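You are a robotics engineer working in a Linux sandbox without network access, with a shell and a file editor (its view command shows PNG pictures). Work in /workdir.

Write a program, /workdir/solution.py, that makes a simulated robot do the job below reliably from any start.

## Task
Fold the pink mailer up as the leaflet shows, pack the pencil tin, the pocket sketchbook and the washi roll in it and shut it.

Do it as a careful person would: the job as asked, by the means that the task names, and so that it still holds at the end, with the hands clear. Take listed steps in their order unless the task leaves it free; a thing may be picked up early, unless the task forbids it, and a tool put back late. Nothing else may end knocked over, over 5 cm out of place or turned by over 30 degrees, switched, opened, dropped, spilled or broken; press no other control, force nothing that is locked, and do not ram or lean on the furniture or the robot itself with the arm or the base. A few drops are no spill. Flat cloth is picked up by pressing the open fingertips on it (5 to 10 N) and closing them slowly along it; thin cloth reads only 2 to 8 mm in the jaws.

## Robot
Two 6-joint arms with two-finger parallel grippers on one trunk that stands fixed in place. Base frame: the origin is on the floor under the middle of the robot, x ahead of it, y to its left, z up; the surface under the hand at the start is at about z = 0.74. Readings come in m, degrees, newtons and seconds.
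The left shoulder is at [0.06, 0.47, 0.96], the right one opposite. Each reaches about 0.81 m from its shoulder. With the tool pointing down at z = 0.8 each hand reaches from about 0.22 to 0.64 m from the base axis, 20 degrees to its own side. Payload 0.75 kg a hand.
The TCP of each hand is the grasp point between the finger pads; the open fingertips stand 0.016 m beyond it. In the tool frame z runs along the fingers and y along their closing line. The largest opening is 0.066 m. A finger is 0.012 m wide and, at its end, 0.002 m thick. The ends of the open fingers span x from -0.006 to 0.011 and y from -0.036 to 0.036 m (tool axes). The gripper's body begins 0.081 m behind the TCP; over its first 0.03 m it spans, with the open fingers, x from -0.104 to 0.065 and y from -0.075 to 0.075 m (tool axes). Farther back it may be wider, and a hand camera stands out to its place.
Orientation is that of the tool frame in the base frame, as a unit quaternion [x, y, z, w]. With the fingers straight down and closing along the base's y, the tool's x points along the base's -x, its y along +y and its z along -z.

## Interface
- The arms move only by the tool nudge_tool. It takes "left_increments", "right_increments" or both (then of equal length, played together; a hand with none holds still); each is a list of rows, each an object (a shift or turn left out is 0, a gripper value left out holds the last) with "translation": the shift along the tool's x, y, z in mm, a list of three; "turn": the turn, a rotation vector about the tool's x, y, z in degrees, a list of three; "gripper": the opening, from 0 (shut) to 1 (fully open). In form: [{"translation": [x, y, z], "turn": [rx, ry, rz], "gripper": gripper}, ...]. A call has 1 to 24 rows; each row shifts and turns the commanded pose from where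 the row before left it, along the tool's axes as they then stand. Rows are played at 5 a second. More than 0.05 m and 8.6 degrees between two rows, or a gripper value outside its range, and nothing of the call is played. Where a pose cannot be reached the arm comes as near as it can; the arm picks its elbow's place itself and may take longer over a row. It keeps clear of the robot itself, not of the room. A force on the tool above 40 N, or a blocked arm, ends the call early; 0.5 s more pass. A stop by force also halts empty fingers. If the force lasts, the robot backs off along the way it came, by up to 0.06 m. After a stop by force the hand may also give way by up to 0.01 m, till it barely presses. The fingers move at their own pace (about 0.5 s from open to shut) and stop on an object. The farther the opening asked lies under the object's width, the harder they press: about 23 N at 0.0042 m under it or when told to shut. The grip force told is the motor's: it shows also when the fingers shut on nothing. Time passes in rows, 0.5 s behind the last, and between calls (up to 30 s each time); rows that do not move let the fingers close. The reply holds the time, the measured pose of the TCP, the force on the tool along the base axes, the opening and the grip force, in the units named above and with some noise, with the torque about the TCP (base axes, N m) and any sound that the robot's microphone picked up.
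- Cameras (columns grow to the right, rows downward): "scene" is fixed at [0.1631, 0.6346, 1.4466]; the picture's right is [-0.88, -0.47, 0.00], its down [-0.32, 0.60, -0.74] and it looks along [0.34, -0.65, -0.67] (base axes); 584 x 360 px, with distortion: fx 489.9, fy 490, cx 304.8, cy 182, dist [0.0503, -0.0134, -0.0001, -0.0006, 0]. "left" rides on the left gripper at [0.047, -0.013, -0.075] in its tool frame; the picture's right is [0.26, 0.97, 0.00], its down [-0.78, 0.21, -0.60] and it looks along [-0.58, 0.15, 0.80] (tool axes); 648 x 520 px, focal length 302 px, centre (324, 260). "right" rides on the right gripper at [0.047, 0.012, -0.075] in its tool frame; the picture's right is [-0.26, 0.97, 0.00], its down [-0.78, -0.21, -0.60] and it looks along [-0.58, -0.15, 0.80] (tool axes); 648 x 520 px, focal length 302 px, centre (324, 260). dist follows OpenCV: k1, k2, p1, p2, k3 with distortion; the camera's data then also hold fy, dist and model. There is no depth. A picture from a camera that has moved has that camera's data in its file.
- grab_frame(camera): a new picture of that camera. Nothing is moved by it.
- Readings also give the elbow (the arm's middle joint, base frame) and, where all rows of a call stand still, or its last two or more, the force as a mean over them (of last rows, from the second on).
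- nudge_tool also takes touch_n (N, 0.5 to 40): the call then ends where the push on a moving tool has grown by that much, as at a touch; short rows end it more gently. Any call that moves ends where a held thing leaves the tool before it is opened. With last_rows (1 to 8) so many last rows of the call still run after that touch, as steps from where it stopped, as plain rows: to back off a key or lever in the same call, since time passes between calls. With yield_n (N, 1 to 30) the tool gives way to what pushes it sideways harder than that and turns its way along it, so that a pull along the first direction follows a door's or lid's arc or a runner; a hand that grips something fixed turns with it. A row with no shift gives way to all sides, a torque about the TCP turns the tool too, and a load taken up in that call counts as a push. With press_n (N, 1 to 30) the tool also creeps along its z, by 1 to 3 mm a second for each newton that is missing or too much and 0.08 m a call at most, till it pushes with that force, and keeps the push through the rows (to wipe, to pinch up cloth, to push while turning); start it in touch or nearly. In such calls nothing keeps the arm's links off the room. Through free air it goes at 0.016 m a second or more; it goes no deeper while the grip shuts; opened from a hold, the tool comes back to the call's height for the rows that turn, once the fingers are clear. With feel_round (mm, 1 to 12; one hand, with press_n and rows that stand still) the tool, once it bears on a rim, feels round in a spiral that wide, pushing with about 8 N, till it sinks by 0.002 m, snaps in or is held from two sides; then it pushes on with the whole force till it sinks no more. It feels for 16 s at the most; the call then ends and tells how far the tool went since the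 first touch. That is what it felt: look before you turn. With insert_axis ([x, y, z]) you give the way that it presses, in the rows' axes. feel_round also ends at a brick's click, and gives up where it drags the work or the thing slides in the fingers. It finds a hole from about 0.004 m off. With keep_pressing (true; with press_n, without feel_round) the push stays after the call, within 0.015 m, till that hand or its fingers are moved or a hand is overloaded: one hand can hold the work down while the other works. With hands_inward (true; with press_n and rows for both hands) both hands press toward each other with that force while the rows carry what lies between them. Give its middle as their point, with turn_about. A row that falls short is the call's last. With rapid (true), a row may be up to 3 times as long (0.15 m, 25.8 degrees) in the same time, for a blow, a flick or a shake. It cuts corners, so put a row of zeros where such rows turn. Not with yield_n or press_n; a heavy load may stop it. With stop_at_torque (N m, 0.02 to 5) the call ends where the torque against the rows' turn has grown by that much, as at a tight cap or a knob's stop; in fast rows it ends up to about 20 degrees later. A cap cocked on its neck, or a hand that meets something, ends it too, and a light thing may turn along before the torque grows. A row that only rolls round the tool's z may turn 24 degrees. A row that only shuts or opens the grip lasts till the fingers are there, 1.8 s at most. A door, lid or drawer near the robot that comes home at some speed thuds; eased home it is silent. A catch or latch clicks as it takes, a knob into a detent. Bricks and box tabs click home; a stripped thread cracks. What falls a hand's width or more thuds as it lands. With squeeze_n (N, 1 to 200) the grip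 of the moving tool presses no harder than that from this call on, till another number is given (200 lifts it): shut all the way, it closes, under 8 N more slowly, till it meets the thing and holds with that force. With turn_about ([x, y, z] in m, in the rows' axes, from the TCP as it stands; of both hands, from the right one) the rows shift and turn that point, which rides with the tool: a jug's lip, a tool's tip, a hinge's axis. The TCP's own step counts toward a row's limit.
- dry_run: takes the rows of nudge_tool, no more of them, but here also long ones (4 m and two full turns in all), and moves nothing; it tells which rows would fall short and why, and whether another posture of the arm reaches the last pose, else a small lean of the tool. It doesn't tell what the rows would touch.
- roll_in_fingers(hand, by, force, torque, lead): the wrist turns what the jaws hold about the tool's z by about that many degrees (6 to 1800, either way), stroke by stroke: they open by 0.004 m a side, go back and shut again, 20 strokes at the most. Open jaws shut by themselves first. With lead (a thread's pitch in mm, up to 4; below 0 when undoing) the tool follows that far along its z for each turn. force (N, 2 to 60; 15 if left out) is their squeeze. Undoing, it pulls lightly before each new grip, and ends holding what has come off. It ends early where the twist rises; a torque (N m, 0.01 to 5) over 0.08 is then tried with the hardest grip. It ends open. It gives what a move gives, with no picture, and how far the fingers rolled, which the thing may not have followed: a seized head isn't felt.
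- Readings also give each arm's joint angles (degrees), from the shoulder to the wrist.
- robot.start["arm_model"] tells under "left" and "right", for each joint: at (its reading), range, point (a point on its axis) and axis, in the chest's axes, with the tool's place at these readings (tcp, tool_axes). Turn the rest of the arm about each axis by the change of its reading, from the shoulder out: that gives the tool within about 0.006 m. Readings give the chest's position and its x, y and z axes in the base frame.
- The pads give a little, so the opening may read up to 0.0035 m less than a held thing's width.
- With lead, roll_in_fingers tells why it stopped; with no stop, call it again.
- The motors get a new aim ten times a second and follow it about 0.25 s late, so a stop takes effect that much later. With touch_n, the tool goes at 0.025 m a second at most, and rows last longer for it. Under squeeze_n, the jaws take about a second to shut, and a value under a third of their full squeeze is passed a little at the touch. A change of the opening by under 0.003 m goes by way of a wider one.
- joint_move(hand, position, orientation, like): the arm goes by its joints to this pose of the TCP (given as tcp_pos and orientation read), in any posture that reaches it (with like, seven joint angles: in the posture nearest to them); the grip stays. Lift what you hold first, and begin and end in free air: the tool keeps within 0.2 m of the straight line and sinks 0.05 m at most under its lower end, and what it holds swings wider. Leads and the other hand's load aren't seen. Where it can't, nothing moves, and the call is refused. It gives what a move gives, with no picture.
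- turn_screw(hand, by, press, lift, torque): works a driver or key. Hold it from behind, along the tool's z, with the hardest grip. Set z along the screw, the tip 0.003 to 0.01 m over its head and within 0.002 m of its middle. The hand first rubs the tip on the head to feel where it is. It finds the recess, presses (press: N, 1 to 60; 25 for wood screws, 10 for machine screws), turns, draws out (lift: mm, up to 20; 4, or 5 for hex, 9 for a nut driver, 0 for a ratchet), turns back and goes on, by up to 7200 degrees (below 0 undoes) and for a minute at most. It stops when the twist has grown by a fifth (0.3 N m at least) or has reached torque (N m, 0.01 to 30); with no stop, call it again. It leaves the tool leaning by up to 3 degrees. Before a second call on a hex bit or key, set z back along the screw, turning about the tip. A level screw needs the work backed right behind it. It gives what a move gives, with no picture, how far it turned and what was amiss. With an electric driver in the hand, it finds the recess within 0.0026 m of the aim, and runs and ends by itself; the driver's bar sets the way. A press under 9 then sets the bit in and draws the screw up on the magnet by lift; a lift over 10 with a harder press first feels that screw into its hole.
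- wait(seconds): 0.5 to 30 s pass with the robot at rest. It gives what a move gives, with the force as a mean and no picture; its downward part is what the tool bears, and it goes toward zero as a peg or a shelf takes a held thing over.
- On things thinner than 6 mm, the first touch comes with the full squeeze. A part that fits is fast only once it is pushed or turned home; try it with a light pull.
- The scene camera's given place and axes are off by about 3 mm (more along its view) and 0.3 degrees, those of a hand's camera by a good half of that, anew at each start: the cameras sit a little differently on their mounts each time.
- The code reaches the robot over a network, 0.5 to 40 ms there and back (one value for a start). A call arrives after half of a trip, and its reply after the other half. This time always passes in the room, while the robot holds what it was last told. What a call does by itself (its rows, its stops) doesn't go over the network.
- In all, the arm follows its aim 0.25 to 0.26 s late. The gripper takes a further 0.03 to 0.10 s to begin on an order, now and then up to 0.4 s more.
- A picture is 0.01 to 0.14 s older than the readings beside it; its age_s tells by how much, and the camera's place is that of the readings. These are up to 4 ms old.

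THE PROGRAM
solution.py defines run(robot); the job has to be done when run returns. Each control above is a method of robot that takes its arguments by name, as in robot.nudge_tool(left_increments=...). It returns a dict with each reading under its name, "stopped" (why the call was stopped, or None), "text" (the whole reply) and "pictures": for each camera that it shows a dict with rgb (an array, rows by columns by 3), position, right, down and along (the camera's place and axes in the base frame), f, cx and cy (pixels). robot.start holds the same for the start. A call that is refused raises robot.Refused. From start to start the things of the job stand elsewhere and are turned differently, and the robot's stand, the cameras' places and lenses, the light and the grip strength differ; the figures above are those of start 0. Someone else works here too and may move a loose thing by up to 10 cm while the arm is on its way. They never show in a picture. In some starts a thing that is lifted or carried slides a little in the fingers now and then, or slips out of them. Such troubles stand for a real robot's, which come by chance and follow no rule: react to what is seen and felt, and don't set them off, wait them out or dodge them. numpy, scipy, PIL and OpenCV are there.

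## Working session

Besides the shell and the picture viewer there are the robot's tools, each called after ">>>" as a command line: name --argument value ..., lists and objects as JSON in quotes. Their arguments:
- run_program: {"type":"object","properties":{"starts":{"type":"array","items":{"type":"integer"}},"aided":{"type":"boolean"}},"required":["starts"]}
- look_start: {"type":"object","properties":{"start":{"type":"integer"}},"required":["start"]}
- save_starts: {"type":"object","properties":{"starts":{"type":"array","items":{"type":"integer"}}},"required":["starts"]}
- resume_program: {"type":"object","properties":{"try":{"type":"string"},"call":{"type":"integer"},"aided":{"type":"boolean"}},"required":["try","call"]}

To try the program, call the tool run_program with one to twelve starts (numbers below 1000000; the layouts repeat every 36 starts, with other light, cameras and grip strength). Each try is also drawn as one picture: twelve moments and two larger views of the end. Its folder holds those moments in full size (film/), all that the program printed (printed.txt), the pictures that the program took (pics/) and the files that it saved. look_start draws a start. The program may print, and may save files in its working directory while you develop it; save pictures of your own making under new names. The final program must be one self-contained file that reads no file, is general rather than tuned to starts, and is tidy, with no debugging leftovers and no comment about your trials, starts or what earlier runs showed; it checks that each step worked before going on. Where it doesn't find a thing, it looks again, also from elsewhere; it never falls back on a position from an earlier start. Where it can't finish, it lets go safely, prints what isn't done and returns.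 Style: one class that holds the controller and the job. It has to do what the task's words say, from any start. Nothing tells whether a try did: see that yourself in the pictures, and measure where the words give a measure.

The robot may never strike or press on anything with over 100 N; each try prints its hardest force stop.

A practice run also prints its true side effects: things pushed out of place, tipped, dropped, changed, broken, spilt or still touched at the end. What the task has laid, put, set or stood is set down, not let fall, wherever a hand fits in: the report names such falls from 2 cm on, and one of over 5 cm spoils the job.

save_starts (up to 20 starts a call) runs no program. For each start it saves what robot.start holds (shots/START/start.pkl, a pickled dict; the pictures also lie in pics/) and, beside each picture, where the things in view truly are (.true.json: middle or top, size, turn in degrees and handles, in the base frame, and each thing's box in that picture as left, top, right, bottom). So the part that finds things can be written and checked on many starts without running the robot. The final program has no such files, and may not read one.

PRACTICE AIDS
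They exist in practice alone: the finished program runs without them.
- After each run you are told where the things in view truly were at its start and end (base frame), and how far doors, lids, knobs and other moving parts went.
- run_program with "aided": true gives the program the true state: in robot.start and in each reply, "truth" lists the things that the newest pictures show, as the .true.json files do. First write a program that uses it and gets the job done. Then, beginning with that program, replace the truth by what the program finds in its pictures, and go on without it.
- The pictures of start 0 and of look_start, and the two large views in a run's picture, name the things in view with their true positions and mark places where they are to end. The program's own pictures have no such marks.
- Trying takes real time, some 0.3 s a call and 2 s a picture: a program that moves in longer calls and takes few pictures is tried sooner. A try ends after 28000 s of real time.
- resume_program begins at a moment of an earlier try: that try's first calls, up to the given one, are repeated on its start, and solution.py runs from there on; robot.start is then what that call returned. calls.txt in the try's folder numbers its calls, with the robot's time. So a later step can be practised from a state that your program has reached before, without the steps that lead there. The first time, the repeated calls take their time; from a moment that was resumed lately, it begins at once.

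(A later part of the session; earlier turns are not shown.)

```bash
cd /workdir; cat src/c_job.py
```

```text
    # ------------------------------------------------------------ folding

    def placed(self, name, point, fold):
        """A point of a panel's outer face, and the pose of that panel."""
        T = panel_poses({**self.fold, **fold})[name]
        return apply(T, [*point, 0]), T

    def work(self, hand, stroke, hold=None, force=0., weights=(1, 1, 1)):
        """Holds the card down with the other hand and goes to the start of a stroke."""
        if hold:
            self.let_go()
            self.make_way(OTHER[hand], [hold, drawn_back(hold, 75)])
            self.hold(OTHER[hand], hold, force)
        self.make_way(hand, stroke)
        self.travel(hand, stroke[0])
        self.move(hand, stroke[1:2])
        self.settle(hand, 1.5, 2, weights)

    def start(self, name, top=48):
        """Presses one fingertip on a flat panel, squeezes its edge with the other and turns it up till it keeps a little of the fold."""
        out, (outside, dip) = PANELS[name].out, self.nips[name]
        axis = np.cross(out, Z)

        def stroke(lean, edge, finger):
            R = spin(out, lean) @ aim(pointing(heading(-out), dip), out * finger)
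            foot = np.array([*edge, CARD + sole(R, OPEN)]) - out * (OPEN - outside)
            down = way(foot, R, OPEN, -finger)
            turned = [way(foot, spin(axis, a) @ R, OPEN - 4, -finger, fold={name: a})
                      for a in (0, .8, 2.3, 3.8, *top * np.array([.25, .5, .75, 1, .8, .55]))]
            return [shifted(down, Z * 45), shifted(down, Z * 6), down, *turned, shifted(turned[-1], Z * 60)]

        strokes = list(itertools.starmap(stroke, itertools.product((0, 10, -10, 20, -20, 30, -30, 40, -40), EDGES[name], (1, -1))))
        options = [(*rated, hand) for hand in HANDS for rated in self.ranked(hand, strokes, [name])[:1]]
        if not options:
            raise Halt(f'the {name} is out of reach')
        room, ways, hand = max(options, key=lambda option: option[0] - np.degrees(np.arccos(-option[1][0].pose[2, 2])) / 8)
        self.say('nip', hand, room, ways[0].pose[:3, 2] * 100)
        self.work(hand, ways, weights=(1, 1, 0))
        press = self.bear_down(hand, ways[2], 18, 30)
        shut, *turned = [w._replace(gap=40, force=-press * Z) for w in ways[3:-1]]
        self.move(hand, [shut], rest=5, squeeze_n=12)
        self.say('closed', press, self.opening(hand), self.miss(hand), outside, dip)
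        if self.opening(hand) < 54:
            self.nips[name] += 2 * (outside < 8), -.7 if self.miss(hand) @ out > 0 else .7
        else:
            self.nips[name] += self.opening(hand) - 61, 0
            self.move(hand, turned, 50)
            self.nips[name] += 0, .7 * (self.opening(hand) < 45)
            self.fold[name] = top * KEEPS - 8
        self.say('carried', press, self.opening(hand), self.miss(hand))
        w = self.here(hand)._replace(gap=OPEN)
        self.move(hand, [w, shifted(w, 0)], rest=2, squeeze_n=200)
        self.move(hand, [shifted(w, 60 * Z)])

    def slide(self, path):
        """Pinches a raised flap and slides the mailer by it through these poses, as far as the arm reaches."""
        def stroke(name, top, edge, lean, finger):
            out, rest = PANELS[name].out, self.fold[name]

            def at(a, gap, back=0.):
                point, T = self.placed(name, edge, {name: a})
                R = spin(np.cross(out, Z), max(0, 42 - a)) @ T[:3, :3] @ aim(spin(Z, lean) @ -out, Z * finger)
                clear = np.interp(a, (25, 42), (0, gap / 2)) - (0 if gap else CARD / 2)
                return way(point + R[:, 2] * depth - T[:3, 2] * clear + T[:3, :3] @ out * back, R, gap, -finger, fold={name: a})

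            depth = min(20, (self.placed(name, edge, {})[0][2] - 3 - abs(lean) / 10) / np.sin(np.radians(46)))
            held = [shifted(at(a, 0), 2 * Z) for a in np.linspace(max(rest, 42), max(rest, top), 3)]
            after = max(rest, top * KEEPS - 6)
            return ([shifted(at(rest, 30, depth + 14), 45 * Z), at(rest, 30, depth + 14), at(rest, 30), *held],
                    [shifted(at(max(after, 42), 0), 2 * Z), at(after, 30), at(after, 30, depth + 14), shifted(at(after, 30, depth + 14), 45 * Z)])

        def carried(w, pose):
            return w._replace(pose=inv(self.box) @ pose @ w.pose)

        flaps = [name for name in ('front wall', 'right inner wall', 'left inner wall')
                 if self.fold[name] > 9 and (name == 'front wall' or self.fold[name.replace('inner', 'outer')] < 15)]
        best = 0, 0
        for name, top, lean in itertools.product(flaps, (42, 66, 90), (0, 18, -18, 32, -32)):
            for edge, hand, finger in itertools.product(EDGES[name], HANDS[::-1], (1, -1)):
                there, away = stroke(name, top, edge, lean, finger)
                poses = np.array([carried(w, pose).pose for pose in path for w in (there[-1], *away)])
                rooms = np.minimum(self.reach(hand, poses, 30), hand_distance(poses, 30, self.things())).reshape(len(path), -1).min(1)
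                q = inverse(hand, self.box @ poses).reshape(len(path), -1, 6)
                swings = np.abs(q - np.r_[[inverse(hand, self.box @ there[-1].pose)], q[:-1, 0]][:, None]).max((1, 2))
                count = np.cumprod((rooms > 0) & (swings < 120)).sum()
                if count and (count, min(rooms[:count].min(), 6)) > best[:2]:
                    room = min(rooms[:count].min(), 6, self.clearance(hand, there, [name]))
                    if room > -3 and (count, room) > best[:2]:
                        best = count, room, hand, there, away
            if best[:2] == (len(path), 6):
                break
        if not best[0]:
            raise Halt('no flap to slide the mailer by')
        count, room, hand, there, away = best
        self.say('slide', hand, count, room, there[-1].fold, there[-1].pose[:3, 2] * 100)
        self.travel(OTHER[hand], self.parked(OTHER[hand]))
        self.work(hand, there)
        self.move(hand, there[2:3], 60)
        self.move(hand, there[3:4], 35, rest=4)
        self.say('pinched', self.opening(hand), self.miss(hand))
        self.move(hand, there[4:] + [carried(there[-1], pose) for pose in path[:count]], 80, rest=1)
        self.box = path[count - 1]
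        self.move(hand, away[:2], 50, rest=1)
        self.move(hand, away[2:])
        self.fold.update(away[-1].fold)

    def lift(self, hand, crease, name, edges, top, spots, push, force=14.):
        """Gets a finger under the raised edge of a panel, folds the crease to the angle top and lets it set."""
        out = PANELS[crease].out
        axis, start = np.cross(out, Z), self.fold[crease]
        leans = np.array((0, 12, 24, 34)) * -SIDE[hand] * -out[1] if out[1] else (0, 12, -12, 24, -24)

        def stroke(first, last, edge, lean, finger):
            def under(a, load=1):
                point, T = self.placed(name, edge, {crease: a})
                slant, gap = np.interp(a, (25, 110), (first, last)), np.interp(a, (55, 95), (OPEN, 30))
                R = spin(out, lean) @ aim(pointing(heading(-out), slant), out * finger)
                steep = spin(axis, max(a, 85 - slant))
                depth = min(11 + sole(R, OPEN), point[2] - 2.5 - sole(R, OPEN)) if a < 77 else 11 + sole(R, OPEN)
                inward = -out * np.interp(a, (20, 60), (push, 0))
                w = way(point - steep @ out * depth, R, gap, finger, (T[:3, 2] * push + inward) * load, {crease: a})
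                return touching(w, apply(T, patch(name, *edge)), -steep[:, 2], finger)

            ways = [shifted(under(start), out * 8 + Z * 45), shifted(under(start), out * 8)]
            ways += [under(a) for a in np.linspace(start, top, int((top - start) / 12) + 2)]
            ways += [under(a, 0) for a in np.linspace(top, max(start, top * KEEPS - 10), 5)[1:]]
            return ways + [shifted(ways[-1], out * 8 + Z * 45)]

        strokes = itertools.starmap(stroke, itertools.product((22, 8), (8, 20, 32), edges, leans, (1, -1)))
        self.press_through(hand, *self.plan(hand, strokes, spots, [name]), force, 5)

    def press_through(self, hand, ways, hold, force, back):
        self.say('tool', ways[0].pose[:3, 2] * 100)
        self.work(hand, ways, hold, force)
        self.move(hand, ways[2:-back], 70, rest=3)
        self.say('pressed', self.miss(hand), self.miss(self.holding))
        self.move(hand, ways[-back:], 80)
        self.fold.update({name: max(self.fold[name], a * KEEPS - 7) for name, a in ways[-back - 1].fold.items()})

    def push(self, hand, crease, contact, top, spots, load, avoid=np.zeros((0, 3))):
        """Folds a crease that is already raised to the angle top, with shut fingertips on the outer face of a panel."""
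        angles = np.linspace(self.fold[crease], top, int((top - self.fold[crease]) / 18) + 2)
        contacts = [contact(a) for a in angles]
        places = list(itertools.starmap(self.placed, contacts))
        arm = np.concatenate([where - np.outer(np.arange(90, 220, 20), pointing(90 + 90 * SIDE[hand], 35)) for where, _ in places])
        cloud = np.concatenate([widened(arm, 70), self.obstacles()] + [card_points({**self.fold, **fold}) for *_, fold in contacts])
        room, hold = self.best_hold(*self.holds(OTHER[hand], spots), cloud, 6)
        if hold is None:
            raise Halt('no room to hold the mailer')
        self.say('hold', round(room), apply(hold.pose, TIP), hold.pose[:3, 2] * 100)
        others = np.r_[thinned(widened(self.arm_points(OTHER[hand], hold), 8), 12), self.things()]
        ways = [Way(pose, 0., T[:3, 2] * load, fold)
                for pose, (_, T), (*_, fold) in zip(self.route(hand, contacts, others, avoid), places, contacts)]
        near = shifted(ways[0], -unit(ways[0].force * [1, 1, 0]) * 9)
        back = [shifted(w, 0) for w in ways[max(0, np.searchsorted(angles, top * KEEPS - 4) - 1):-1][::-1]]
        stroke = [shifted(near, -near.pose[:3, 2] * 35), near, *ways, *back, shifted(back[-1], -back[-1].pose[:3, 2] * 35)]
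        self.press_through(hand, stroke, hold, 22, len(back) + 1)

    def bend_back_wall(self):
        """Pushes the lid forward, first by its wing and then ever lower down, so that no other crease gives way."""
        def contact(a):
            x, y = [np.interp(a, (40, 75, 95), stops) for stops in ((103, 62, 45), (184, 152, 128))]
            return 'lid' if x < 72 else 'right lid wing', (x, y), {'back wall': a}

        self.push('right', 'back wall', contact, 156, [(-135, -10), (-120, -10)], 3)

    def swing(self, hand, end):
        """Pushes an ear round its upright crease, low down so that its wall gives way but little, and never from behind the lid's wing."""
        name, wall, s = f'{hand} {end} ear', f'{end} wall', SIDE[hand]

        def contact(a):
            y = np.sign(PANELS[name].outline[0, 1]) * (51.5 + np.interp(a, (0, 16), (15, 12)) / np.sin(np.radians(self.fold[wall])))
            return name, (s * 117, y), {name: a, wall: self.fold[wall] + np.interp(a, (0, 16, 60, 160), (0, 8, 2, -6))}

        wing = f'{hand} lid wing'
        swept = [apply(panel_poses({**self.fold, 'back wall': self.fold['back wall'] + a})[wing], panel_points(wing)) for a in range(-35, 26, 10)]
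        self.push(hand, name, contact, 164, [(-10 * s, 0), (-25 * s, 0), (-45 * s, 0)], 1.5, thinned(np.concatenate(swept), 12))

    def brace(self, hand, *ends):
        """Presses on the ears of one side and draws them on till their walls stand upright; with both, it goes on holding the box."""
        s, ears, walls = SIDE[hand], [f'{hand} {end} ear' for end in ends], [f'{end} wall' for end in ends]
        wing = f'{hand} lid wing'  # gives way if the hand brushes it
        self.let_go()

        def points(x, fold):
            found = [self.placed(ear, (x * s, np.sign(PANELS[ear].outline[0, 1]) * (171.2 - .59 * x)), fold)[0] for ear in ears]
            return found[0], found[-1] + Y / 100

        x = next((x for x in range(116, 123) if norm(np.subtract(*points(x, {}))[:2]) < OPEN + 5), 123)

        def stroke(turn, tilt, finger):
            def at(t, force):
                fold = {name: self.fold[name] + (91 - self.fold[name]) * t for name in walls + ears}
                front, back = points(x, fold)
                R = aim(pointing(heading(back - front) + (90 - turn) * s, tilt), (back - front) * finger)
                lower = unit(R[:, 2] * 61 + R[:, 0] * 22 * np.sign(R[2, 0]))
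                tip = (front + back) / 2 + lower * 14 + R[:, 0] * 5.5 * np.sign(R[2, 0])
                return way(tip, R, np.clip(norm((back - front)[:2]) - 5, 0, OPEN), 0, -Z * force, {**fold, wing: self.fold[wing] / 3})

            last = [at(1, 18)] if ends[1:] else [at(.4, 1), shifted(at(.4, 0), Z * 40 + s * 15 * X)]
            return [shifted(at(0, 0), Z * 50 + s * 15 * X), shifted(at(0, 0), Z * 10), at(0, 9), at(.5, 9), at(1, 9), *last]

        strokes = itertools.starmap(stroke, itertools.product((0,) if ends[1:] else (0, 20, 35), (56, 50, 62), (1, -1)))
        ways = self.roomiest(hand, strokes, ears)
        self.work(hand, ways)
        self.move(hand, ways[2:5], 15, rest=1)
        self.say('braced', x, self.opening(hand), self.miss(hand))
        self.move(hand, ways[5:], 50)
        self.fold.update({name: ways[-1].fold[name] for name in walls + ears})
        if ends[1:]:
            self.holding = hand

    def open_lid(self, hand, to):
        """Bends the lid back, out of the hands' way."""
        def stroke(x, azimuth, tilt, roll):
            def at(a):
                point, T = self.placed('lid', (x * SIDE[hand], 195), {'lid': a})
                R = aim(pointing(90 + azimuth * SIDE[hand], tilt + (a - to) / 4), spin(Z, roll) @ X)
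                return way(point + T[:3, 2] * 6, R, fold={'lid': a})

            ways = list(map(at, np.linspace(self.fold['lid'], to, 7)))
            return [shifted(ways[0], 15 * Z - 25 * Y), *ways, *ways[-2:2:-1], shifted(ways[3], 30 * Z - 15 * Y)]

        strokes = itertools.starmap(stroke, itertools.product((50,), (30, 15, 50), (30, 38, 22), range(0, 360, 45)))
        ways = self.roomiest(hand, strokes, ['lid', 'tuck flap'])
        self.travel(hand, ways[0])
        self.move(hand, ways[1:8], 90, rest=2)
        self.say('lid', self.miss(hand))
        self.move(hand, ways[8:])
        self.fold['lid'] = to * KEEPS

    def roll_over(self, hand, spots):
        """Rolls a raised side wall over its ears: one finger takes the inner wall round, the other backs the outer wall.

        It pushes close to the double crease at first, so that both of its lines fold.
        """
        s, names = SIDE[hand], [f'{hand} {part}' for part in SIDE_WALL]
        first = np.array([self.fold[name] for name in names[:3]])
        again, over = first[1:].sum() > 60, first.sum() > 225
        if again:
            stages = [*np.linspace((first[0], 42, 60, 176), (90, 42, 60, 176), 4)]
        else:
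            stages = [*np.linspace((*first, 174), (90, 30, first[2] + 3, 166), 5), (90, 48, 32, 166), (90, 62, 40, 169)]
< truncated lines 245-290 >
...           free[free > -6] = np.minimum(free[free > -6], apart_by + allowed)
            options.append((free.max(), pinch, Way(presses[free.argmax()], 0., np.zeros(3), {})))
        free, pinch, press = max(options, key=lambda option: option[0])
        if free <= -6:
            raise Halt(f'no room to press the {names[1]}')
        self.say('seat', free, apply(pinch.pose, TIP), pinch.pose[:3, 2] * 100, apply(press.pose, TIP), press.pose[:3, 2] * 100, press.pose[:3, 0] * 100)
        return pinch, press

    def pinch(self, hand):
        """Pinches the rolled wall low down, which takes its tab along the base to the slot."""
        w = self.here(hand)
        w = shifted(w, (80 * SIDE[hand] - apply(w.pose, TIP)[0]) * X)
        for lower in 0, 3, 6:
            self.move(hand, [shifted(w, -SIDE[hand] * 5 * X - lower * Z)._replace(gap=22)], 40, squeeze_n=200)
            self.move(hand, [shifted(w, -lower * Z)._replace(gap=0)], 10, rest=3)
            self.say('released', self.opening(hand), self.miss(hand))
            if self.opening(hand) < 11:
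                break
        return 6.5 < self.opening(hand) < 11

    def press_home(self, hand):
        """Keeps the rolled wall lightly pinched while the other hand presses on its ridge, here and there, till the tab clicks."""
        far, clicks, out, (pinch, press) = OTHER[hand], self.clicks, SIDE[hand] * X, self.pinch_and_press(hand)

        def clicked(*gaps):
            for gap in gaps:
                if self.clicks == clicks:
                    self.move(hand, [pinch._replace(gap=gap)], rest=2)
                    self.say('seated', 'gap', gap, self.opening(hand), self.now[f'{hand}_grasp_force'])
            return self.clicks > clicks

        self.move(hand, [shifted(self.here(hand), -2 * out)._replace(gap=16)], rest=1)
        self.move(hand, [shifted(pinch, -2 * out)._replace(gap=16), pinch], 40, rest=3)
        self.let_go()
        if clicked(12.5, 8):
            return
        press = shifted(press, X * self.miss(hand)[0])
        away = shifted(press, 12 * Z - 60 * press.pose[:3, 2])
        self.travel(far, away)
        for off in 0, -2.5, 2.5, -1, 1, 4.5, -4.5:
            over = shifted(press, Z * 9 + out * off)
            self.move(far, [over], 50)
            self.settle(far, 1.2, 3, (1, .3, 0))
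            for force in range(6, 36, 5):
                self.move(far, [shifted(over, -10 * Z)._replace(force=force * (.1 * out - Z))], 25, rest=1)
                if clicked() or norm(self.now[f'{far}_force']) > 27 or self.miss(far)[2] < -7:
                    break
            self.say('seated', off, force, norm(self.now[f'{far}_force']), self.miss(far))
            if self.miss(far)[2] > -7:
                clicked(12.5, 0, 12.5)
            self.move(far, [over], 40)
            if clicked(0, 12.5, 8):
                break
        self.move(far, [away])

    def seat(self, hand):
        """Brings the tab of a rolled wall home."""
        clicks = self.clicks
        if self.pinch(hand) and self.clicks == clicks:
            self.press_home(hand)
        w = self.here(hand)._replace(gap=26)
        self.move(hand, [w], rest=2)
        if self.clicks > clicks:
            self.latched.append(hand)
            self.fold.update(zip([f'{hand} {part}' for part in SIDE_WALL], (90, 86, 94, 90, 90)))
            self.move(hand, [shifted(w, -65 * w.pose[:3, 2])])
        elif not self.holding:
            self.travel(OTHER[hand], self.parked(OTHER[hand]))

    def from_side(self, hand, T, slant, finger):
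        """The tool's axes for fingers that come from the side and close across a panel that lies at T."""
        return T[:3, :3] @ aim(spin(Z, slant * SIDE[hand]) @ X * -SIDE[hand], Z * finger)

    def hold_lid(self, hand):
        """Pinches the lid from the side, across its flat wing."""
        s, name, T = SIDE[hand], f'{hand} lid wing', panel_poses(self.fold)['lid']
        self.let_go()

        def stroke(slant, finger):
            R = self.from_side(hand, T, slant, finger)
            grip = way(apply(T, [52 * s, 160, CARD / 2]), R, 56)
            return [shifted(grip, -far * R[:, 2]) for far in (125, 90, 45, 0)]

        ways = self.roomiest(hand, itertools.starmap(stroke, itertools.product((12, 0, 24), (1, -1))), [name, 'lid'])
        self.work(hand, ways)
        self.move(hand, ways[2:], 80)
        self.move(hand, [ways[-1]._replace(gap=0)], rest=4)
        self.say('lid held', self.opening(hand), self.miss(hand))
        self.holding, self.way_out, self.fold[name] = hand, ways[::-1], 0.

    def bend(self, hand, crease, name, ys, top, spots=()):
        """Pinches a panel from the side and turns it round a crease."""
        s, start, rest = SIDE[hand], self.fold[crease], top * KEEPS - 8

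        def stroke(slant, y, finger):
            def at(a, gap=0, back=0):
                T = panel_poses({**self.fold, crease: a})[name]
                R = self.from_side(hand, T, slant, finger)
                return way(apply(T, [50 * s, y, CARD / 2]) - back * R[:, 2], R, gap, fold={crease: a})

            clear = 28 if name == 'tuck flap' else 85
            return [at(start, 44, clear + 40), at(start, 44, clear), at(start, 44), *map(at, np.linspace(start, top, 10)),
                    *map(at, np.linspace(top, rest, 5)), at(rest, 36), at(rest, 36, clear + 30)]

        strokes = itertools.starmap(stroke, itertools.product((0, 12, -12, 24, 36), ys, (1, -1)))
        ways, hold = self.plan(hand, strokes, spots, [name, 'lid', f'{hand} lid wing'])
        self.work(hand, ways, hold, 18)
        self.move(hand, ways[2:3], 60)
        self.move(hand, ways[3:4], rest=5, squeeze_n=14)
        self.say('pinched', self.opening(hand), self.miss(hand))
        self.move(hand, ways[4:13], 80, rest=2)
        self.say('bent', self.opening(hand), self.miss(hand))
        self.move(hand, ways[13:-2], 80)
        self.move(hand, ways[-2:-1], rest=2, squeeze_n=200)
        self.move(hand, ways[-1:])
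        self.fold.update(ways[-1].fold)

    def fold_wing(self, hand):
        """One finger takes the wing round while the other goes behind the lid; then the two press it flat and hold the lid."""
        s, name, T = SIDE[hand], f'{hand} lid wing', panel_poses(self.fold)['lid']

        def stroke(slant, finger):
            R = self.from_side(hand, T, slant, finger)

            def at(x, z, a, gap=46, load=0):
                force = T[:3, :3] @ spin(Y, -s * a) @ Z * load
                return way(apply(T, [s * (72 + x), 168 + max(0, x - 10) * np.tan(np.radians(slant)), z]), R, gap, finger, force, {name: a})

            arc = [at(38 * np.cos(np.radians(a)), 38 * np.sin(np.radians(a)), a, load=1.3 * (a > 0)) for a in np.linspace(-25, 90, 7)]
            return [at(105, -18, 0), at(66, -18, 0), *arc, at(-26, 36, 126, load=1.7), at(-44, 34, 142, 42, 1.5),
                    at(-54, 21, 157, 25), at(-59, 10, 170, 0),
                    at(-56, 21, 157, 25), at(-52, 40, 132), at(-44, 61, 102, OPEN), at(10, 61, 102, OPEN), at(70, 61, 102, OPEN)]

        strokes = itertools.starmap(stroke, itertools.product((12, 0, 24), (1, -1)))
        ways = self.roomiest(hand, strokes, [name, 'lid'])
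        self.work(hand, ways)
        self.move(hand, ways[2:-7], 70)
        self.move(hand, ways[-7:-5], 30, rest=3)
        self.say('wing pressed', self.opening(hand), self.miss(hand))
        self.let_go()
        self.fold.update(ways[-1].fold)
        self.holding, self.way_out = hand, ways[-5:]

    def lower_lid(self, hand, to=68):
        """Draws the lid forward from behind with shut fingers, so that its wings enter the box."""
        s, start = SIDE[hand], self.fold['lid']

        def stroke(x, lean, roll):
            def at(a):
                fold = {'lid': a, 'back wall': np.interp(a, (-30, 20), (self.fold['back wall'], 90))}
                corner, T = self.placed('lid', (x * s, 214.4), fold)
                R = aim(spin(Y, lean * s) @ -Z, spin(Z, roll) @ X)
                down = unit(R[:, 2] * np.interp(a, (0, 20), (1, 0)) - T[:3, 1] * np.interp(a, (0, 20), (0, 1)))
                return touching(way(corner + down * 30, R, force=T[:3, 2], fold=fold), apply(T, patch('lid', x * s, 198)),
                                unit(Y * np.interp(a, (0, 20), (1, 0)) - T[:3, 2] * np.interp(a, (0, 20), (0, 1))))

            ways = list(map(at, np.linspace(start, to, int((to - start) / 12) + 2)))
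            near, back = shifted(ways[0], 10 * Y), [shifted(at(a), 0) for a in np.linspace(to, to - 40, 4)[1:]]
            return [shifted(near, -125 * near.pose[:3, 2]), shifted(near, -45 * near.pose[:3, 2]), near, *ways, *back, shifted(back[-1], 70 * Z)]

        strokes = itertools.starmap(stroke, itertools.product((25, 40), (16, 24, 32, 8), (90, 270, 0, 180)))
        ways, hold = self.plan(hand, strokes, [(-82 * s, y, 66) for y in (0, -20)], LID)
        self.work(hand, ways, hold, 18)
        self.move(hand, ways[2:-4], 60, rest=1)
        self.say('lowered', self.miss(hand))
        self.move(hand, ways[-4:], 50)
        self.fold.update({'lid': 21., 'back wall': 90.})

    def tuck(self, hand):
        """Two fingers straddle the lid's front edge, bend the flap in behind the front wall and bring the lid down."""
        s, lid, flap = SIDE[hand], self.fold['lid'], self.fold['tuck flap']
        stages = [*np.linspace((lid, flap), (50, 121), 6), (60, 120), (69, 116), (73, 104, 14, 42), (75, 100, 8)]
        if lid > 62:
            stages = [(lid - 4, flap, 8), (lid, flap, 8)]
        stages += [(max(lid, 82), 96, 8), (91, 90, 16)]

        def stroke(x, lean, finger):
            def at(lid, flap, tilt=None, gap=OPEN):
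                fold = {'lid': lid, 'tuck flap': flap, 'back wall': 90}
                rear, front = self.placed('lid', (x * s, 177), fold)[0], self.placed('tuck flap', (x * s, 247), fold)[0]
                across, gap = (unit(rear - front), norm(rear - front)) if tilt is None else (spin(X, tilt) @ Y, gap)
                R = aim(spin(across, lean * s) @ np.cross(across, X), across * finger)
                return way(rear + R[:, 2] * -5.5 * np.sin(np.radians(lean)), R, gap, finger, -Z * np.clip(lid / 5 - 12, 0, 3), fold)

            ways = list(itertools.starmap(at, stages))
            return [drawn_back(ways[0], 65), shifted(ways[0], -14 * ways[0].pose[:3, 2]), *ways]

        strokes = itertools.starmap(stroke, itertools.product((20, 35), (8, 16, 24, 0), (1, -1)))
        ways, hold = self.plan(hand, strokes, [] if self.holding else [(-82 * s, y, 66) for y in (0, -20)], LID)
        self.work(hand, ways, hold, 18)
        self.move(hand, ways[2:-4], 40)
        self.move(hand, ways[-4:], 15)
        self.press_shut(hand, ways[-1])

    def press_shut(self, hand, w):
        """With one fingertip on the lid and the other before the front wall, draws the walls upright so that the flap wedges."""
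        press = self.bear_down(hand, w, 17, 28)
        closed, down = shifted(w, 6 * Y + 4.5 * Z)._replace(gap=31, force=-press * Z), self.miss(hand)[2] < 3.5
        self.say('on lid', self.miss(hand))
        self.move(hand, [closed], 5, rest=4, squeeze_n=14)
        self.say('shut', self.opening(hand), self.miss(hand))
        self.move(hand, [shifted(closed, 2 * Z)._replace(gap=56), shifted(closed, 14 * Z)._replace(gap=56)], 15, squeeze_n=200)
        self.move(hand, [drawn_back(closed, 70)._replace(gap=56)])
        self.fold.update({'front wall': 90., 'back wall': 90., 'lid': 89. if down else 78., 'tuck flap': 88. if down else 99.})

    # ------------------------------------------------------------ packing

    def pick_and_put(self, hand, name):
        """Ways down to a thing and down to its spot, where it leans a little away from the side wall."""
        (pose, size), (x, y) = self.places[name], THINGS[name].spot
        here, there = inv(self.box) @ pose, frame(spin(Y, -x / 4), [x, y, CARD + size[0] * abs(x) / 460])

        def best(T, turns, tilt, roll, raised, heights, gap):
            R = spin(Y, roll) @ aim(pointing(90, tilt), X)
            lows = [way(apply(T, Z * (3.5 + sole(R, OPEN) + raised)), T[:3, :3] @ spin(Z, turn) @ R, gap) for turn in turns]
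            return self.ranked(hand, [[shifted(low, -far * low.pose[:3, 2]) for far in heights] for low in lows], enough=6.)[:1]

        options, self.carrying = [(-20., None, None)], name
        for roll, tilt in itertools.product((0, 7, -7, 14, -14), (0, 10, -10, 20, -20, 30, -30, 40, -40)):
            put_tilt, turns = np.clip(tilt, -20, 20), range(0, 360, 30 if size[0] == size[1] else 180)
            flaw = abs(roll) / 3 + abs(tilt - put_tilt) / 6
            if abs(roll) * size[0] < 500 and all(rating < 6 - flaw for rating, *_ in options):
                picks = best(here, turns, tilt, roll, max(0, abs(roll) * .43 - 1.5), (90, 28, 0), min(OPEN, size[0] + 22 - abs(roll) / 2))
                puts = picks and best(there, (0, 180), put_tilt, 0, size[1] * abs(tilt - put_tilt) / 115, (115, 28, 0), size[0] + 7)
                options += [(min(pick[0], put[0]) - flaw, pick[1], put[1]) for pick in picks for put in puts]
        self.carrying = None
        return max(options, key=lambda option: option[0])

    def pack(self, name):
        """Takes a thing from where it was seen and sets it down in the box."""
        hand, (pose, size) = 'left', self.places[name]
        room, pick, put = self.pick_and_put(hand, name)
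        if not pick:
            raise Halt(f'the {name} is out of reach')
        self.say('pack', name, room, pick[0].pose[:3, 2] * 100, put[0].pose[:3, 2] * 100)
        self.make_way(hand, pick + put)
        self.travel(hand, pick[0])
        misfit, place = find_thing(self.shot(hand), name, self.floor)
        self.say('again', misfit, place and place.pose[:3, 3] - pose[:3, 3])
        if misfit > 30 or norm(place.pose[:3, 3] - pose[:3, 3]) > 8:
            raise Halt(f'the {name} has moved')
        self.move(hand, pick[1:2])
        self.settle(hand, 1.5, 2)
        self.move(hand, pick[2:], 40)
        self.settle(hand, 1.5, 1, (0, 0, 1))
        self.move(hand, [pick[2]._replace(gap=0)], rest=5, squeeze_n=18)
        self.say('gripped', self.opening(hand), self.miss(hand))
        if abs(self.opening(hand) + 1.5 - size[0]) > 4:
            raise Halt(f'the {name} is not in the fingers')
        self.carrying, off = name, (self.miss(hand)[2] + .5) * Z
        self.move(hand, [shifted(pick[2], 30 * Z)._replace(gap=0), pick[0]._replace(gap=0)], 80)
        self.travel(hand, put[0]._replace(gap=0))
        self.move(hand, [put[1]._replace(gap=0)], 80)
        self.settle(hand, 1.2, 3)
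        self.move(hand, [shifted(put[2], off)._replace(gap=0, force=-2 * Z)], 30, rest=1)
        self.say('put', self.opening(hand), self.miss(hand))
        self.carrying, self.places[name] = None, Place(self.box @ frame(p=[*THINGS[name].spot, CARD]), size)
        self.move(hand, [shifted(put[2], off)], rest=3, squeeze_n=200)
        self.move(hand, put[1::-1], 60)
```

```bash
cd /workdir; sed -n 243,292p src/c_job.py; cat src/d_steps.py
```

```text
        else:
            stages = [*np.linspace((*first, 174), (90, 30, first[2] + 3, 166), 5), (90, 48, 32, 166), (90, 62, 40, 169)]
        stages += [(90, 68, 54, 178), (90, 74, 68, 190), (90, 78, 78, 198)]

        def stroke(early, tilt, y, finger):
            def at(outer, top, inner, x):
                fold = dict(zip(names, (outer, top, inner, 90, 90) if outer > 80 else (outer, top, inner)))
                if again and outer < 90:
                    w, turn = at(90, top, inner, x), [panel_poses({**self.fold, names[0]: a})[names[0]] for a in (outer, 90)]
                    return Way(turn[0] @ inv(turn[1]) @ w.pose, w.gap, np.zeros(3), fold)
                lean = np.interp(outer + top + inner, (60, 100, 180, 248), (46, 36, 20, 2))
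                R = spin(X, np.interp(lean, (20, 36), (tilt, early))) @ aim(pointing(90 + 90 * s, lean), -s * finger * X)
                point, T = self.placed(names[2], (x * s, y), fold)
                gap = np.clip((87 - s * point[0]) / np.cos(np.radians(lean)), 13, OPEN)
                w = way(point, R, gap, finger, T[:3, 2] * (100 / (x - 146) if outer > 80 else 2), fold)
                return touching(w, apply(T, patch(names[2], x * s, y)), -T[:3, 2], finger)

            ways = list(itertools.starmap(at, stages))
            if over:
                return [shifted(ways[-1], Z * up)._replace(gap=50) for up in (100, 65, 30)] + ways[-1:]
            near = shifted(ways[0], s * 10 * X + again * 6 * Z)
            return [shifted(near, s * 30 * X + 20 * Z + again * 10 * Z), near, *ways]

        strokes = itertools.starmap(stroke, itertools.product((8, 0), (16, 8), (0, -8, 8), (s, -s)))
        ways, hold = self.plan(hand, strokes, spots, names)
        self.work(hand, ways, hold, 18)
        self.move(hand, ways[2:], 55, rest=1)
        self.fold.update(ways[-1].fold)
        self.say('rolled', self.opening(hand), self.miss(hand))
        return [shifted(w, 0) for w in ways]

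    def pinch_and_press(self, hand):
        """A pinch of the rolled wall that leans to the front, and a pose for the other hand's fingertips on its ridge."""
        s, far, names = SIDE[hand], OTHER[hand], tuple(f'{hand} {part}' for part in SIDE_WALL)
        upright = aim(-Z, X * np.sign(self.here(hand).pose[0, 1]))
        alongs = [pointing(90 - s * (90 - azimuth), tilt) for tilt in (24, 32, 16, 40) for azimuth in (-15, -30, 0, -45)]
        turns = [aim(along, np.cross(along, spin(Z, yaw) @ X)) for along in alongs for yaw in (0, 180, 25, -25, 155, 205)]
        presses = np.array([way(np.array([76 * s, y, 68.5]), R).pose for R in turns for y in (24, 36, 12)])
        room = np.min([self.reach(far, presses, 0), self.reach(far, presses @ frame(p=-45 * Z), 0),
                       hand_distance(presses, 0, card_points(self.fold), BODY) - 5,
                       hand_distance(presses, 0, card_points(self.fold, names), FINGERS) + 2], 0)
        options = []
        for tilt, y in itertools.product((32, 24, 40, 46), (0, -8, 8)):
            pinch = way(np.array([80 * s, y, 32]), spin(X, tilt) @ upright)
            free = np.minimum(room, min(8, self.clearance(hand, [pinch._replace(gap=20)], names) + 4))
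            for sunk, allowed in (0, 0), (45, 6):
                apart_by = hand_distance(frame(p=-sunk * Z) @ presses[free > -6], 0, self.arm_points(hand, pinch))
                free[free > -6] = np.minimum(free[free > -6], apart_by + allowed)
            options.append((free.max(), pinch, Way(presses[free.argmax()], 0., np.zeros(3), {})))
        free, pinch, press = max(options, key=lambda option: option[0])

    # ------------------------------------------------------------ the job

    def attempt(self, what, done, action, *moved, tries=3):
        """Acts, looks and acts again till a step is done; without what, the job goes on even if it is not."""
        trouble = 'it did not hold'
        for _ in range(tries):
            if done():
                return
            self.mark(what)
            try:
                action()
                self.let_go()
            except Halt as halt:
                trouble = halt
                self.say('TROUBLE', halt)
                self.back_off()
            self.look(*moved)
        if what and not done():
            raise Halt(f'{what}: {trouble}')

    def spot(self, wanted, fold, room=12, aside=14):
        """The nearest pose, turned alike, at which the card lies on the table and keeps clear of the tray and the leaflet."""
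        poses, shifts = panel_poses(fold), corners(np.arange(-150, 101, 5), np.arange(-150, 151, 5), [0])
        card = apply(wanted, thinned(np.concatenate([apply(poses[name], panel_points(name)) for name in PANELS]), 12))
        base = apply(wanted, panel_points('base'))
        shifts = shifts[(shifts @ self.ahead < self.from_leaflet(card).min() - room) & (shifts @ self.ahead > self.front + 5 - (base @ self.ahead).min())]
        for shift in shifts[norm(shifts, axis=1).argsort()]:
            if beyond(self.tray, card[card[:, 2] < TABLE + 35] + shift).min() > aside:
                return frame(p=shift) @ wanted
        return wanted

    def place(self, x, y, yaw=-90, fold=None, room=12, tries=3):
        """Slides the mailer to where both arms can work on it, with room behind it even when the creases go as far as fold."""
        to = self.spot(planar(x, y, yaw), {**self.fold, **(fold or {})}, room)

        def slide():
            turn = min(65, apart(self.box, to)[1])
            self.slide([self.spot(between(self.box, to, t), self.fold, 12, 14 + .4 * turn) for t in np.linspace(0, 1, 7)[1:-1]] + [to])

        self.say('place', to[:2, 3])
        self.attempt(None, lambda: np.less(apart(self.box, to), (12, 4)).all(), slide, *[name for name in EDGES if self.fold[name] > 9], tries=tries)

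    def fold_to(self, name, least, action, *moved, tries=3):
        self.attempt(f'folding the {name}', lambda: self.fold[name] > least, action, name, *moved, tries=tries)

    def start_fold(self, name):
        self.fold_to(name, 11, lambda: self.start(name), tries=6)

    def raise_walls(self):
        nearest = min(('right inner wall', 'front wall', 'left inner wall'), key=lambda name: (self.box[:3, :3] @ PANELS[name].out) @ [.2, 1, 0])
        if self.fold['back wall'] < 8:
            for name in dict.fromkeys((nearest, 'right inner wall')):
                self.start_fold(name)
                self.place(370, -110, tries=2)
            for name in 'left inner wall', 'right lid wing':
                self.start_fold(name)
        spots = [(-20, 0), (-40, 0), (-60, 0), (-60, -25), (-105, -10)]
        self.fold_to('back wall', 30, lambda: self.lift('right', 'back wall', 'right lid wing', [(103, 196.5)], 108, spots, 1.5), 'lid', 'right lid wing')
        self.fold_to('back wall', 62, self.bend_back_wall, 'lid', 'right lid wing')
        self.place(373, -110)
        self.start_fold('front wall')
        edges, spots = [(24, -114.3), (44, -114.3), (62, -114.3)], [(-25, 30), (-45, 30), (-60, 25), (-100, 20)]
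        self.fold_to('front wall', 65, lambda: self.lift('right', 'front wall', 'front wall', edges, 144, spots, 3, 22))

    def fold_ears(self):
        for end, hand in itertools.product(ENDS, HANDS):
            self.fold_to(f'{hand} {end} ear', 72, lambda: self.swing(hand, end), f'{end} wall')

    def stand_walls(self, hand):
        """Holds the front and back walls upright by their ears, with the lid bent back."""
        for end, wall in zip(ENDS, WALLS):
            self.attempt(None, lambda: self.fold[wall] > 64, lambda: self.brace(hand, end), wall, tries=2)
        for least in 82, 79, 77:
            self.brace(hand, *ENDS)
            self.look(*WALLS)
            if self.fold['lid'] > -30 and min(map(self.fold.get, WALLS)) > least:
                self.open_lid(OTHER[hand], -100)
                self.look('lid', *WALLS)
            if self.fold['lid'] < -30 and min(map(self.fold.get, WALLS)) > least - 2:
                return
            self.let_go()
            self.look(*WALLS)
        raise Halt('the walls did not come upright')

    def roll_wall(self, hand):
        s, first, (outer, top, inner, *_) = SIDE[hand], not self.latched, [f'{hand} {part}' for part in SIDE_WALL]
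        spots = [(-20 * s, 0), (-40 * s, 0), (0, 0)] if first else [(-81 * s, y, 66) for y in (0, -20, 20)]

        def roll():
            if first:
                self.stand_walls(OTHER[hand])
            ways = self.roll_over(hand, () if first else spots)
            if norm(self.miss(hand)) < 14:
                self.seat(hand)
            if hand not in self.latched:
                self.move(hand, ways[::-1], 55)
                self.fold.update({outer: 51., top: 38., inner: 66.})

        self.fold_to(outer, 35, lambda: self.lift(hand, outer, inner, [(214 * s, -20)], 100, spots, 1.5, 16), top, inner)
        if first:
            self.place(345, -50, fold={'back wall': 85, 'lid': -90})
        self.attempt(f'locking the {hand} wall', lambda: hand in self.latched, roll, outer, top, inner)
        if first:
            self.place(340, 0)

    def is_packed(self, name):
        return beyond(Place(self.box, (122, 80)), self.places[name].pose[:3, 3]) < 0

    def packing_place(self):
        """Where the mailer should stand for the left hand to get both at the things and into it."""
        box, rated = self.box, []
        for x, y in (340, 0), (340, -45), (295, -30), (295, -70), (260, -70), (295, -105), (260, -110), (260, -150):
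            self.box = self.spot(planar(x, y, -90), self.fold, 60)
            rated.append((min([self.pick_and_put('left', name)[0] for name in THINGS if name not in self.packed], default=6), *self.box[:2, 3]))
            if rated[-1][0] > 1.5:
                break
        self.box = box
        self.say('packing place', np.array(rated).ravel())
        return max(rated)[1:]

    def pack_things(self):
        self.place(*self.packing_place())
        for name in THINGS:
            self.mark(name)
            for _ in range(7):
                self.find(name)
                if self.is_packed(name):
                    break
                try:
                    self.pack(name)
                except Halt as halt:
                    self.say('TROUBLE', halt)
                    self.back_off()
                    self.look()
            else:
                raise Halt(f'packing the {name}')
            self.packed.append(name)
        self.look()

    def fold_lid_flaps(self):
        def fold():
            self.hold_lid('left')
            if self.fold['tuck flap'] < 50:
                self.bend('right', 'tuck flap', 'tuck flap', [243], 140)
            self.fold_wing('right')
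            self.fold_wing('left')

        self.place(340, 0, room=95)
        self.attempt('folding the lid\'s flaps', lambda: self.fold['tuck flap'] > 50 and min(self.fold[name] for name in LID[2:]) > 78, fold, *LID)

    def shut(self):
        def close():
            if self.fold['lid'] < 10:
                self.lower_lid('right')
                self.look('lid')
            self.tuck('right')

        if self.fold['lid'] < 10:
            self.place(350, 0, -94)
        self.attempt('shutting the lid', lambda: self.fold['back wall'] + self.fold['lid'] > 175, close, 'lid', 'tuck flap')

    def steps(self):
        return [('find the mailer and the things', self.prepare), ('raise the front and back walls', self.raise_walls),
                ('fold the ears in', self.fold_ears), ('roll the left wall over', lambda: self.roll_wall('left')),
                ('roll the right wall over', lambda: self.roll_wall('right')), ('pack the things', self.pack_things),
                ('fold the lid\'s wings and flap', self.fold_lid_flaps), ('shut the lid', self.shut)]

    def prepare(self):
        self.find_mailer()
        self.survey(self.calibrate())

    def persist(self, step):
        """Takes a step up again from what is seen where it came to a halt."""
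        for left in 2, 1, 0:
            try:
                if left < 2:
                    self.back_off()
                    if self.tray:
                        self.look()
                return step()
            except Halt as halt:
                self.say('AGAIN', halt)
                if not left:
                    raise

    def withdraw(self):
        for _ in range(3):
            with contextlib.suppress(Halt, self.robot.Refused):
                self.back_off()
                for hand in HANDS:
                    self.travel(hand, self.parked(hand))
                return

    def run(self):
        steps = self.steps()
        try:
            while steps:
                self.persist(steps[0][1])
                del steps[0]
        except (Halt, self.robot.Refused) as trouble:
            print(f'Stopped at {trouble}. Not done: ' + '; '.join(name for name, _ in steps))
        self.withdraw()


def run(robot):
    Packer(robot).run()
```

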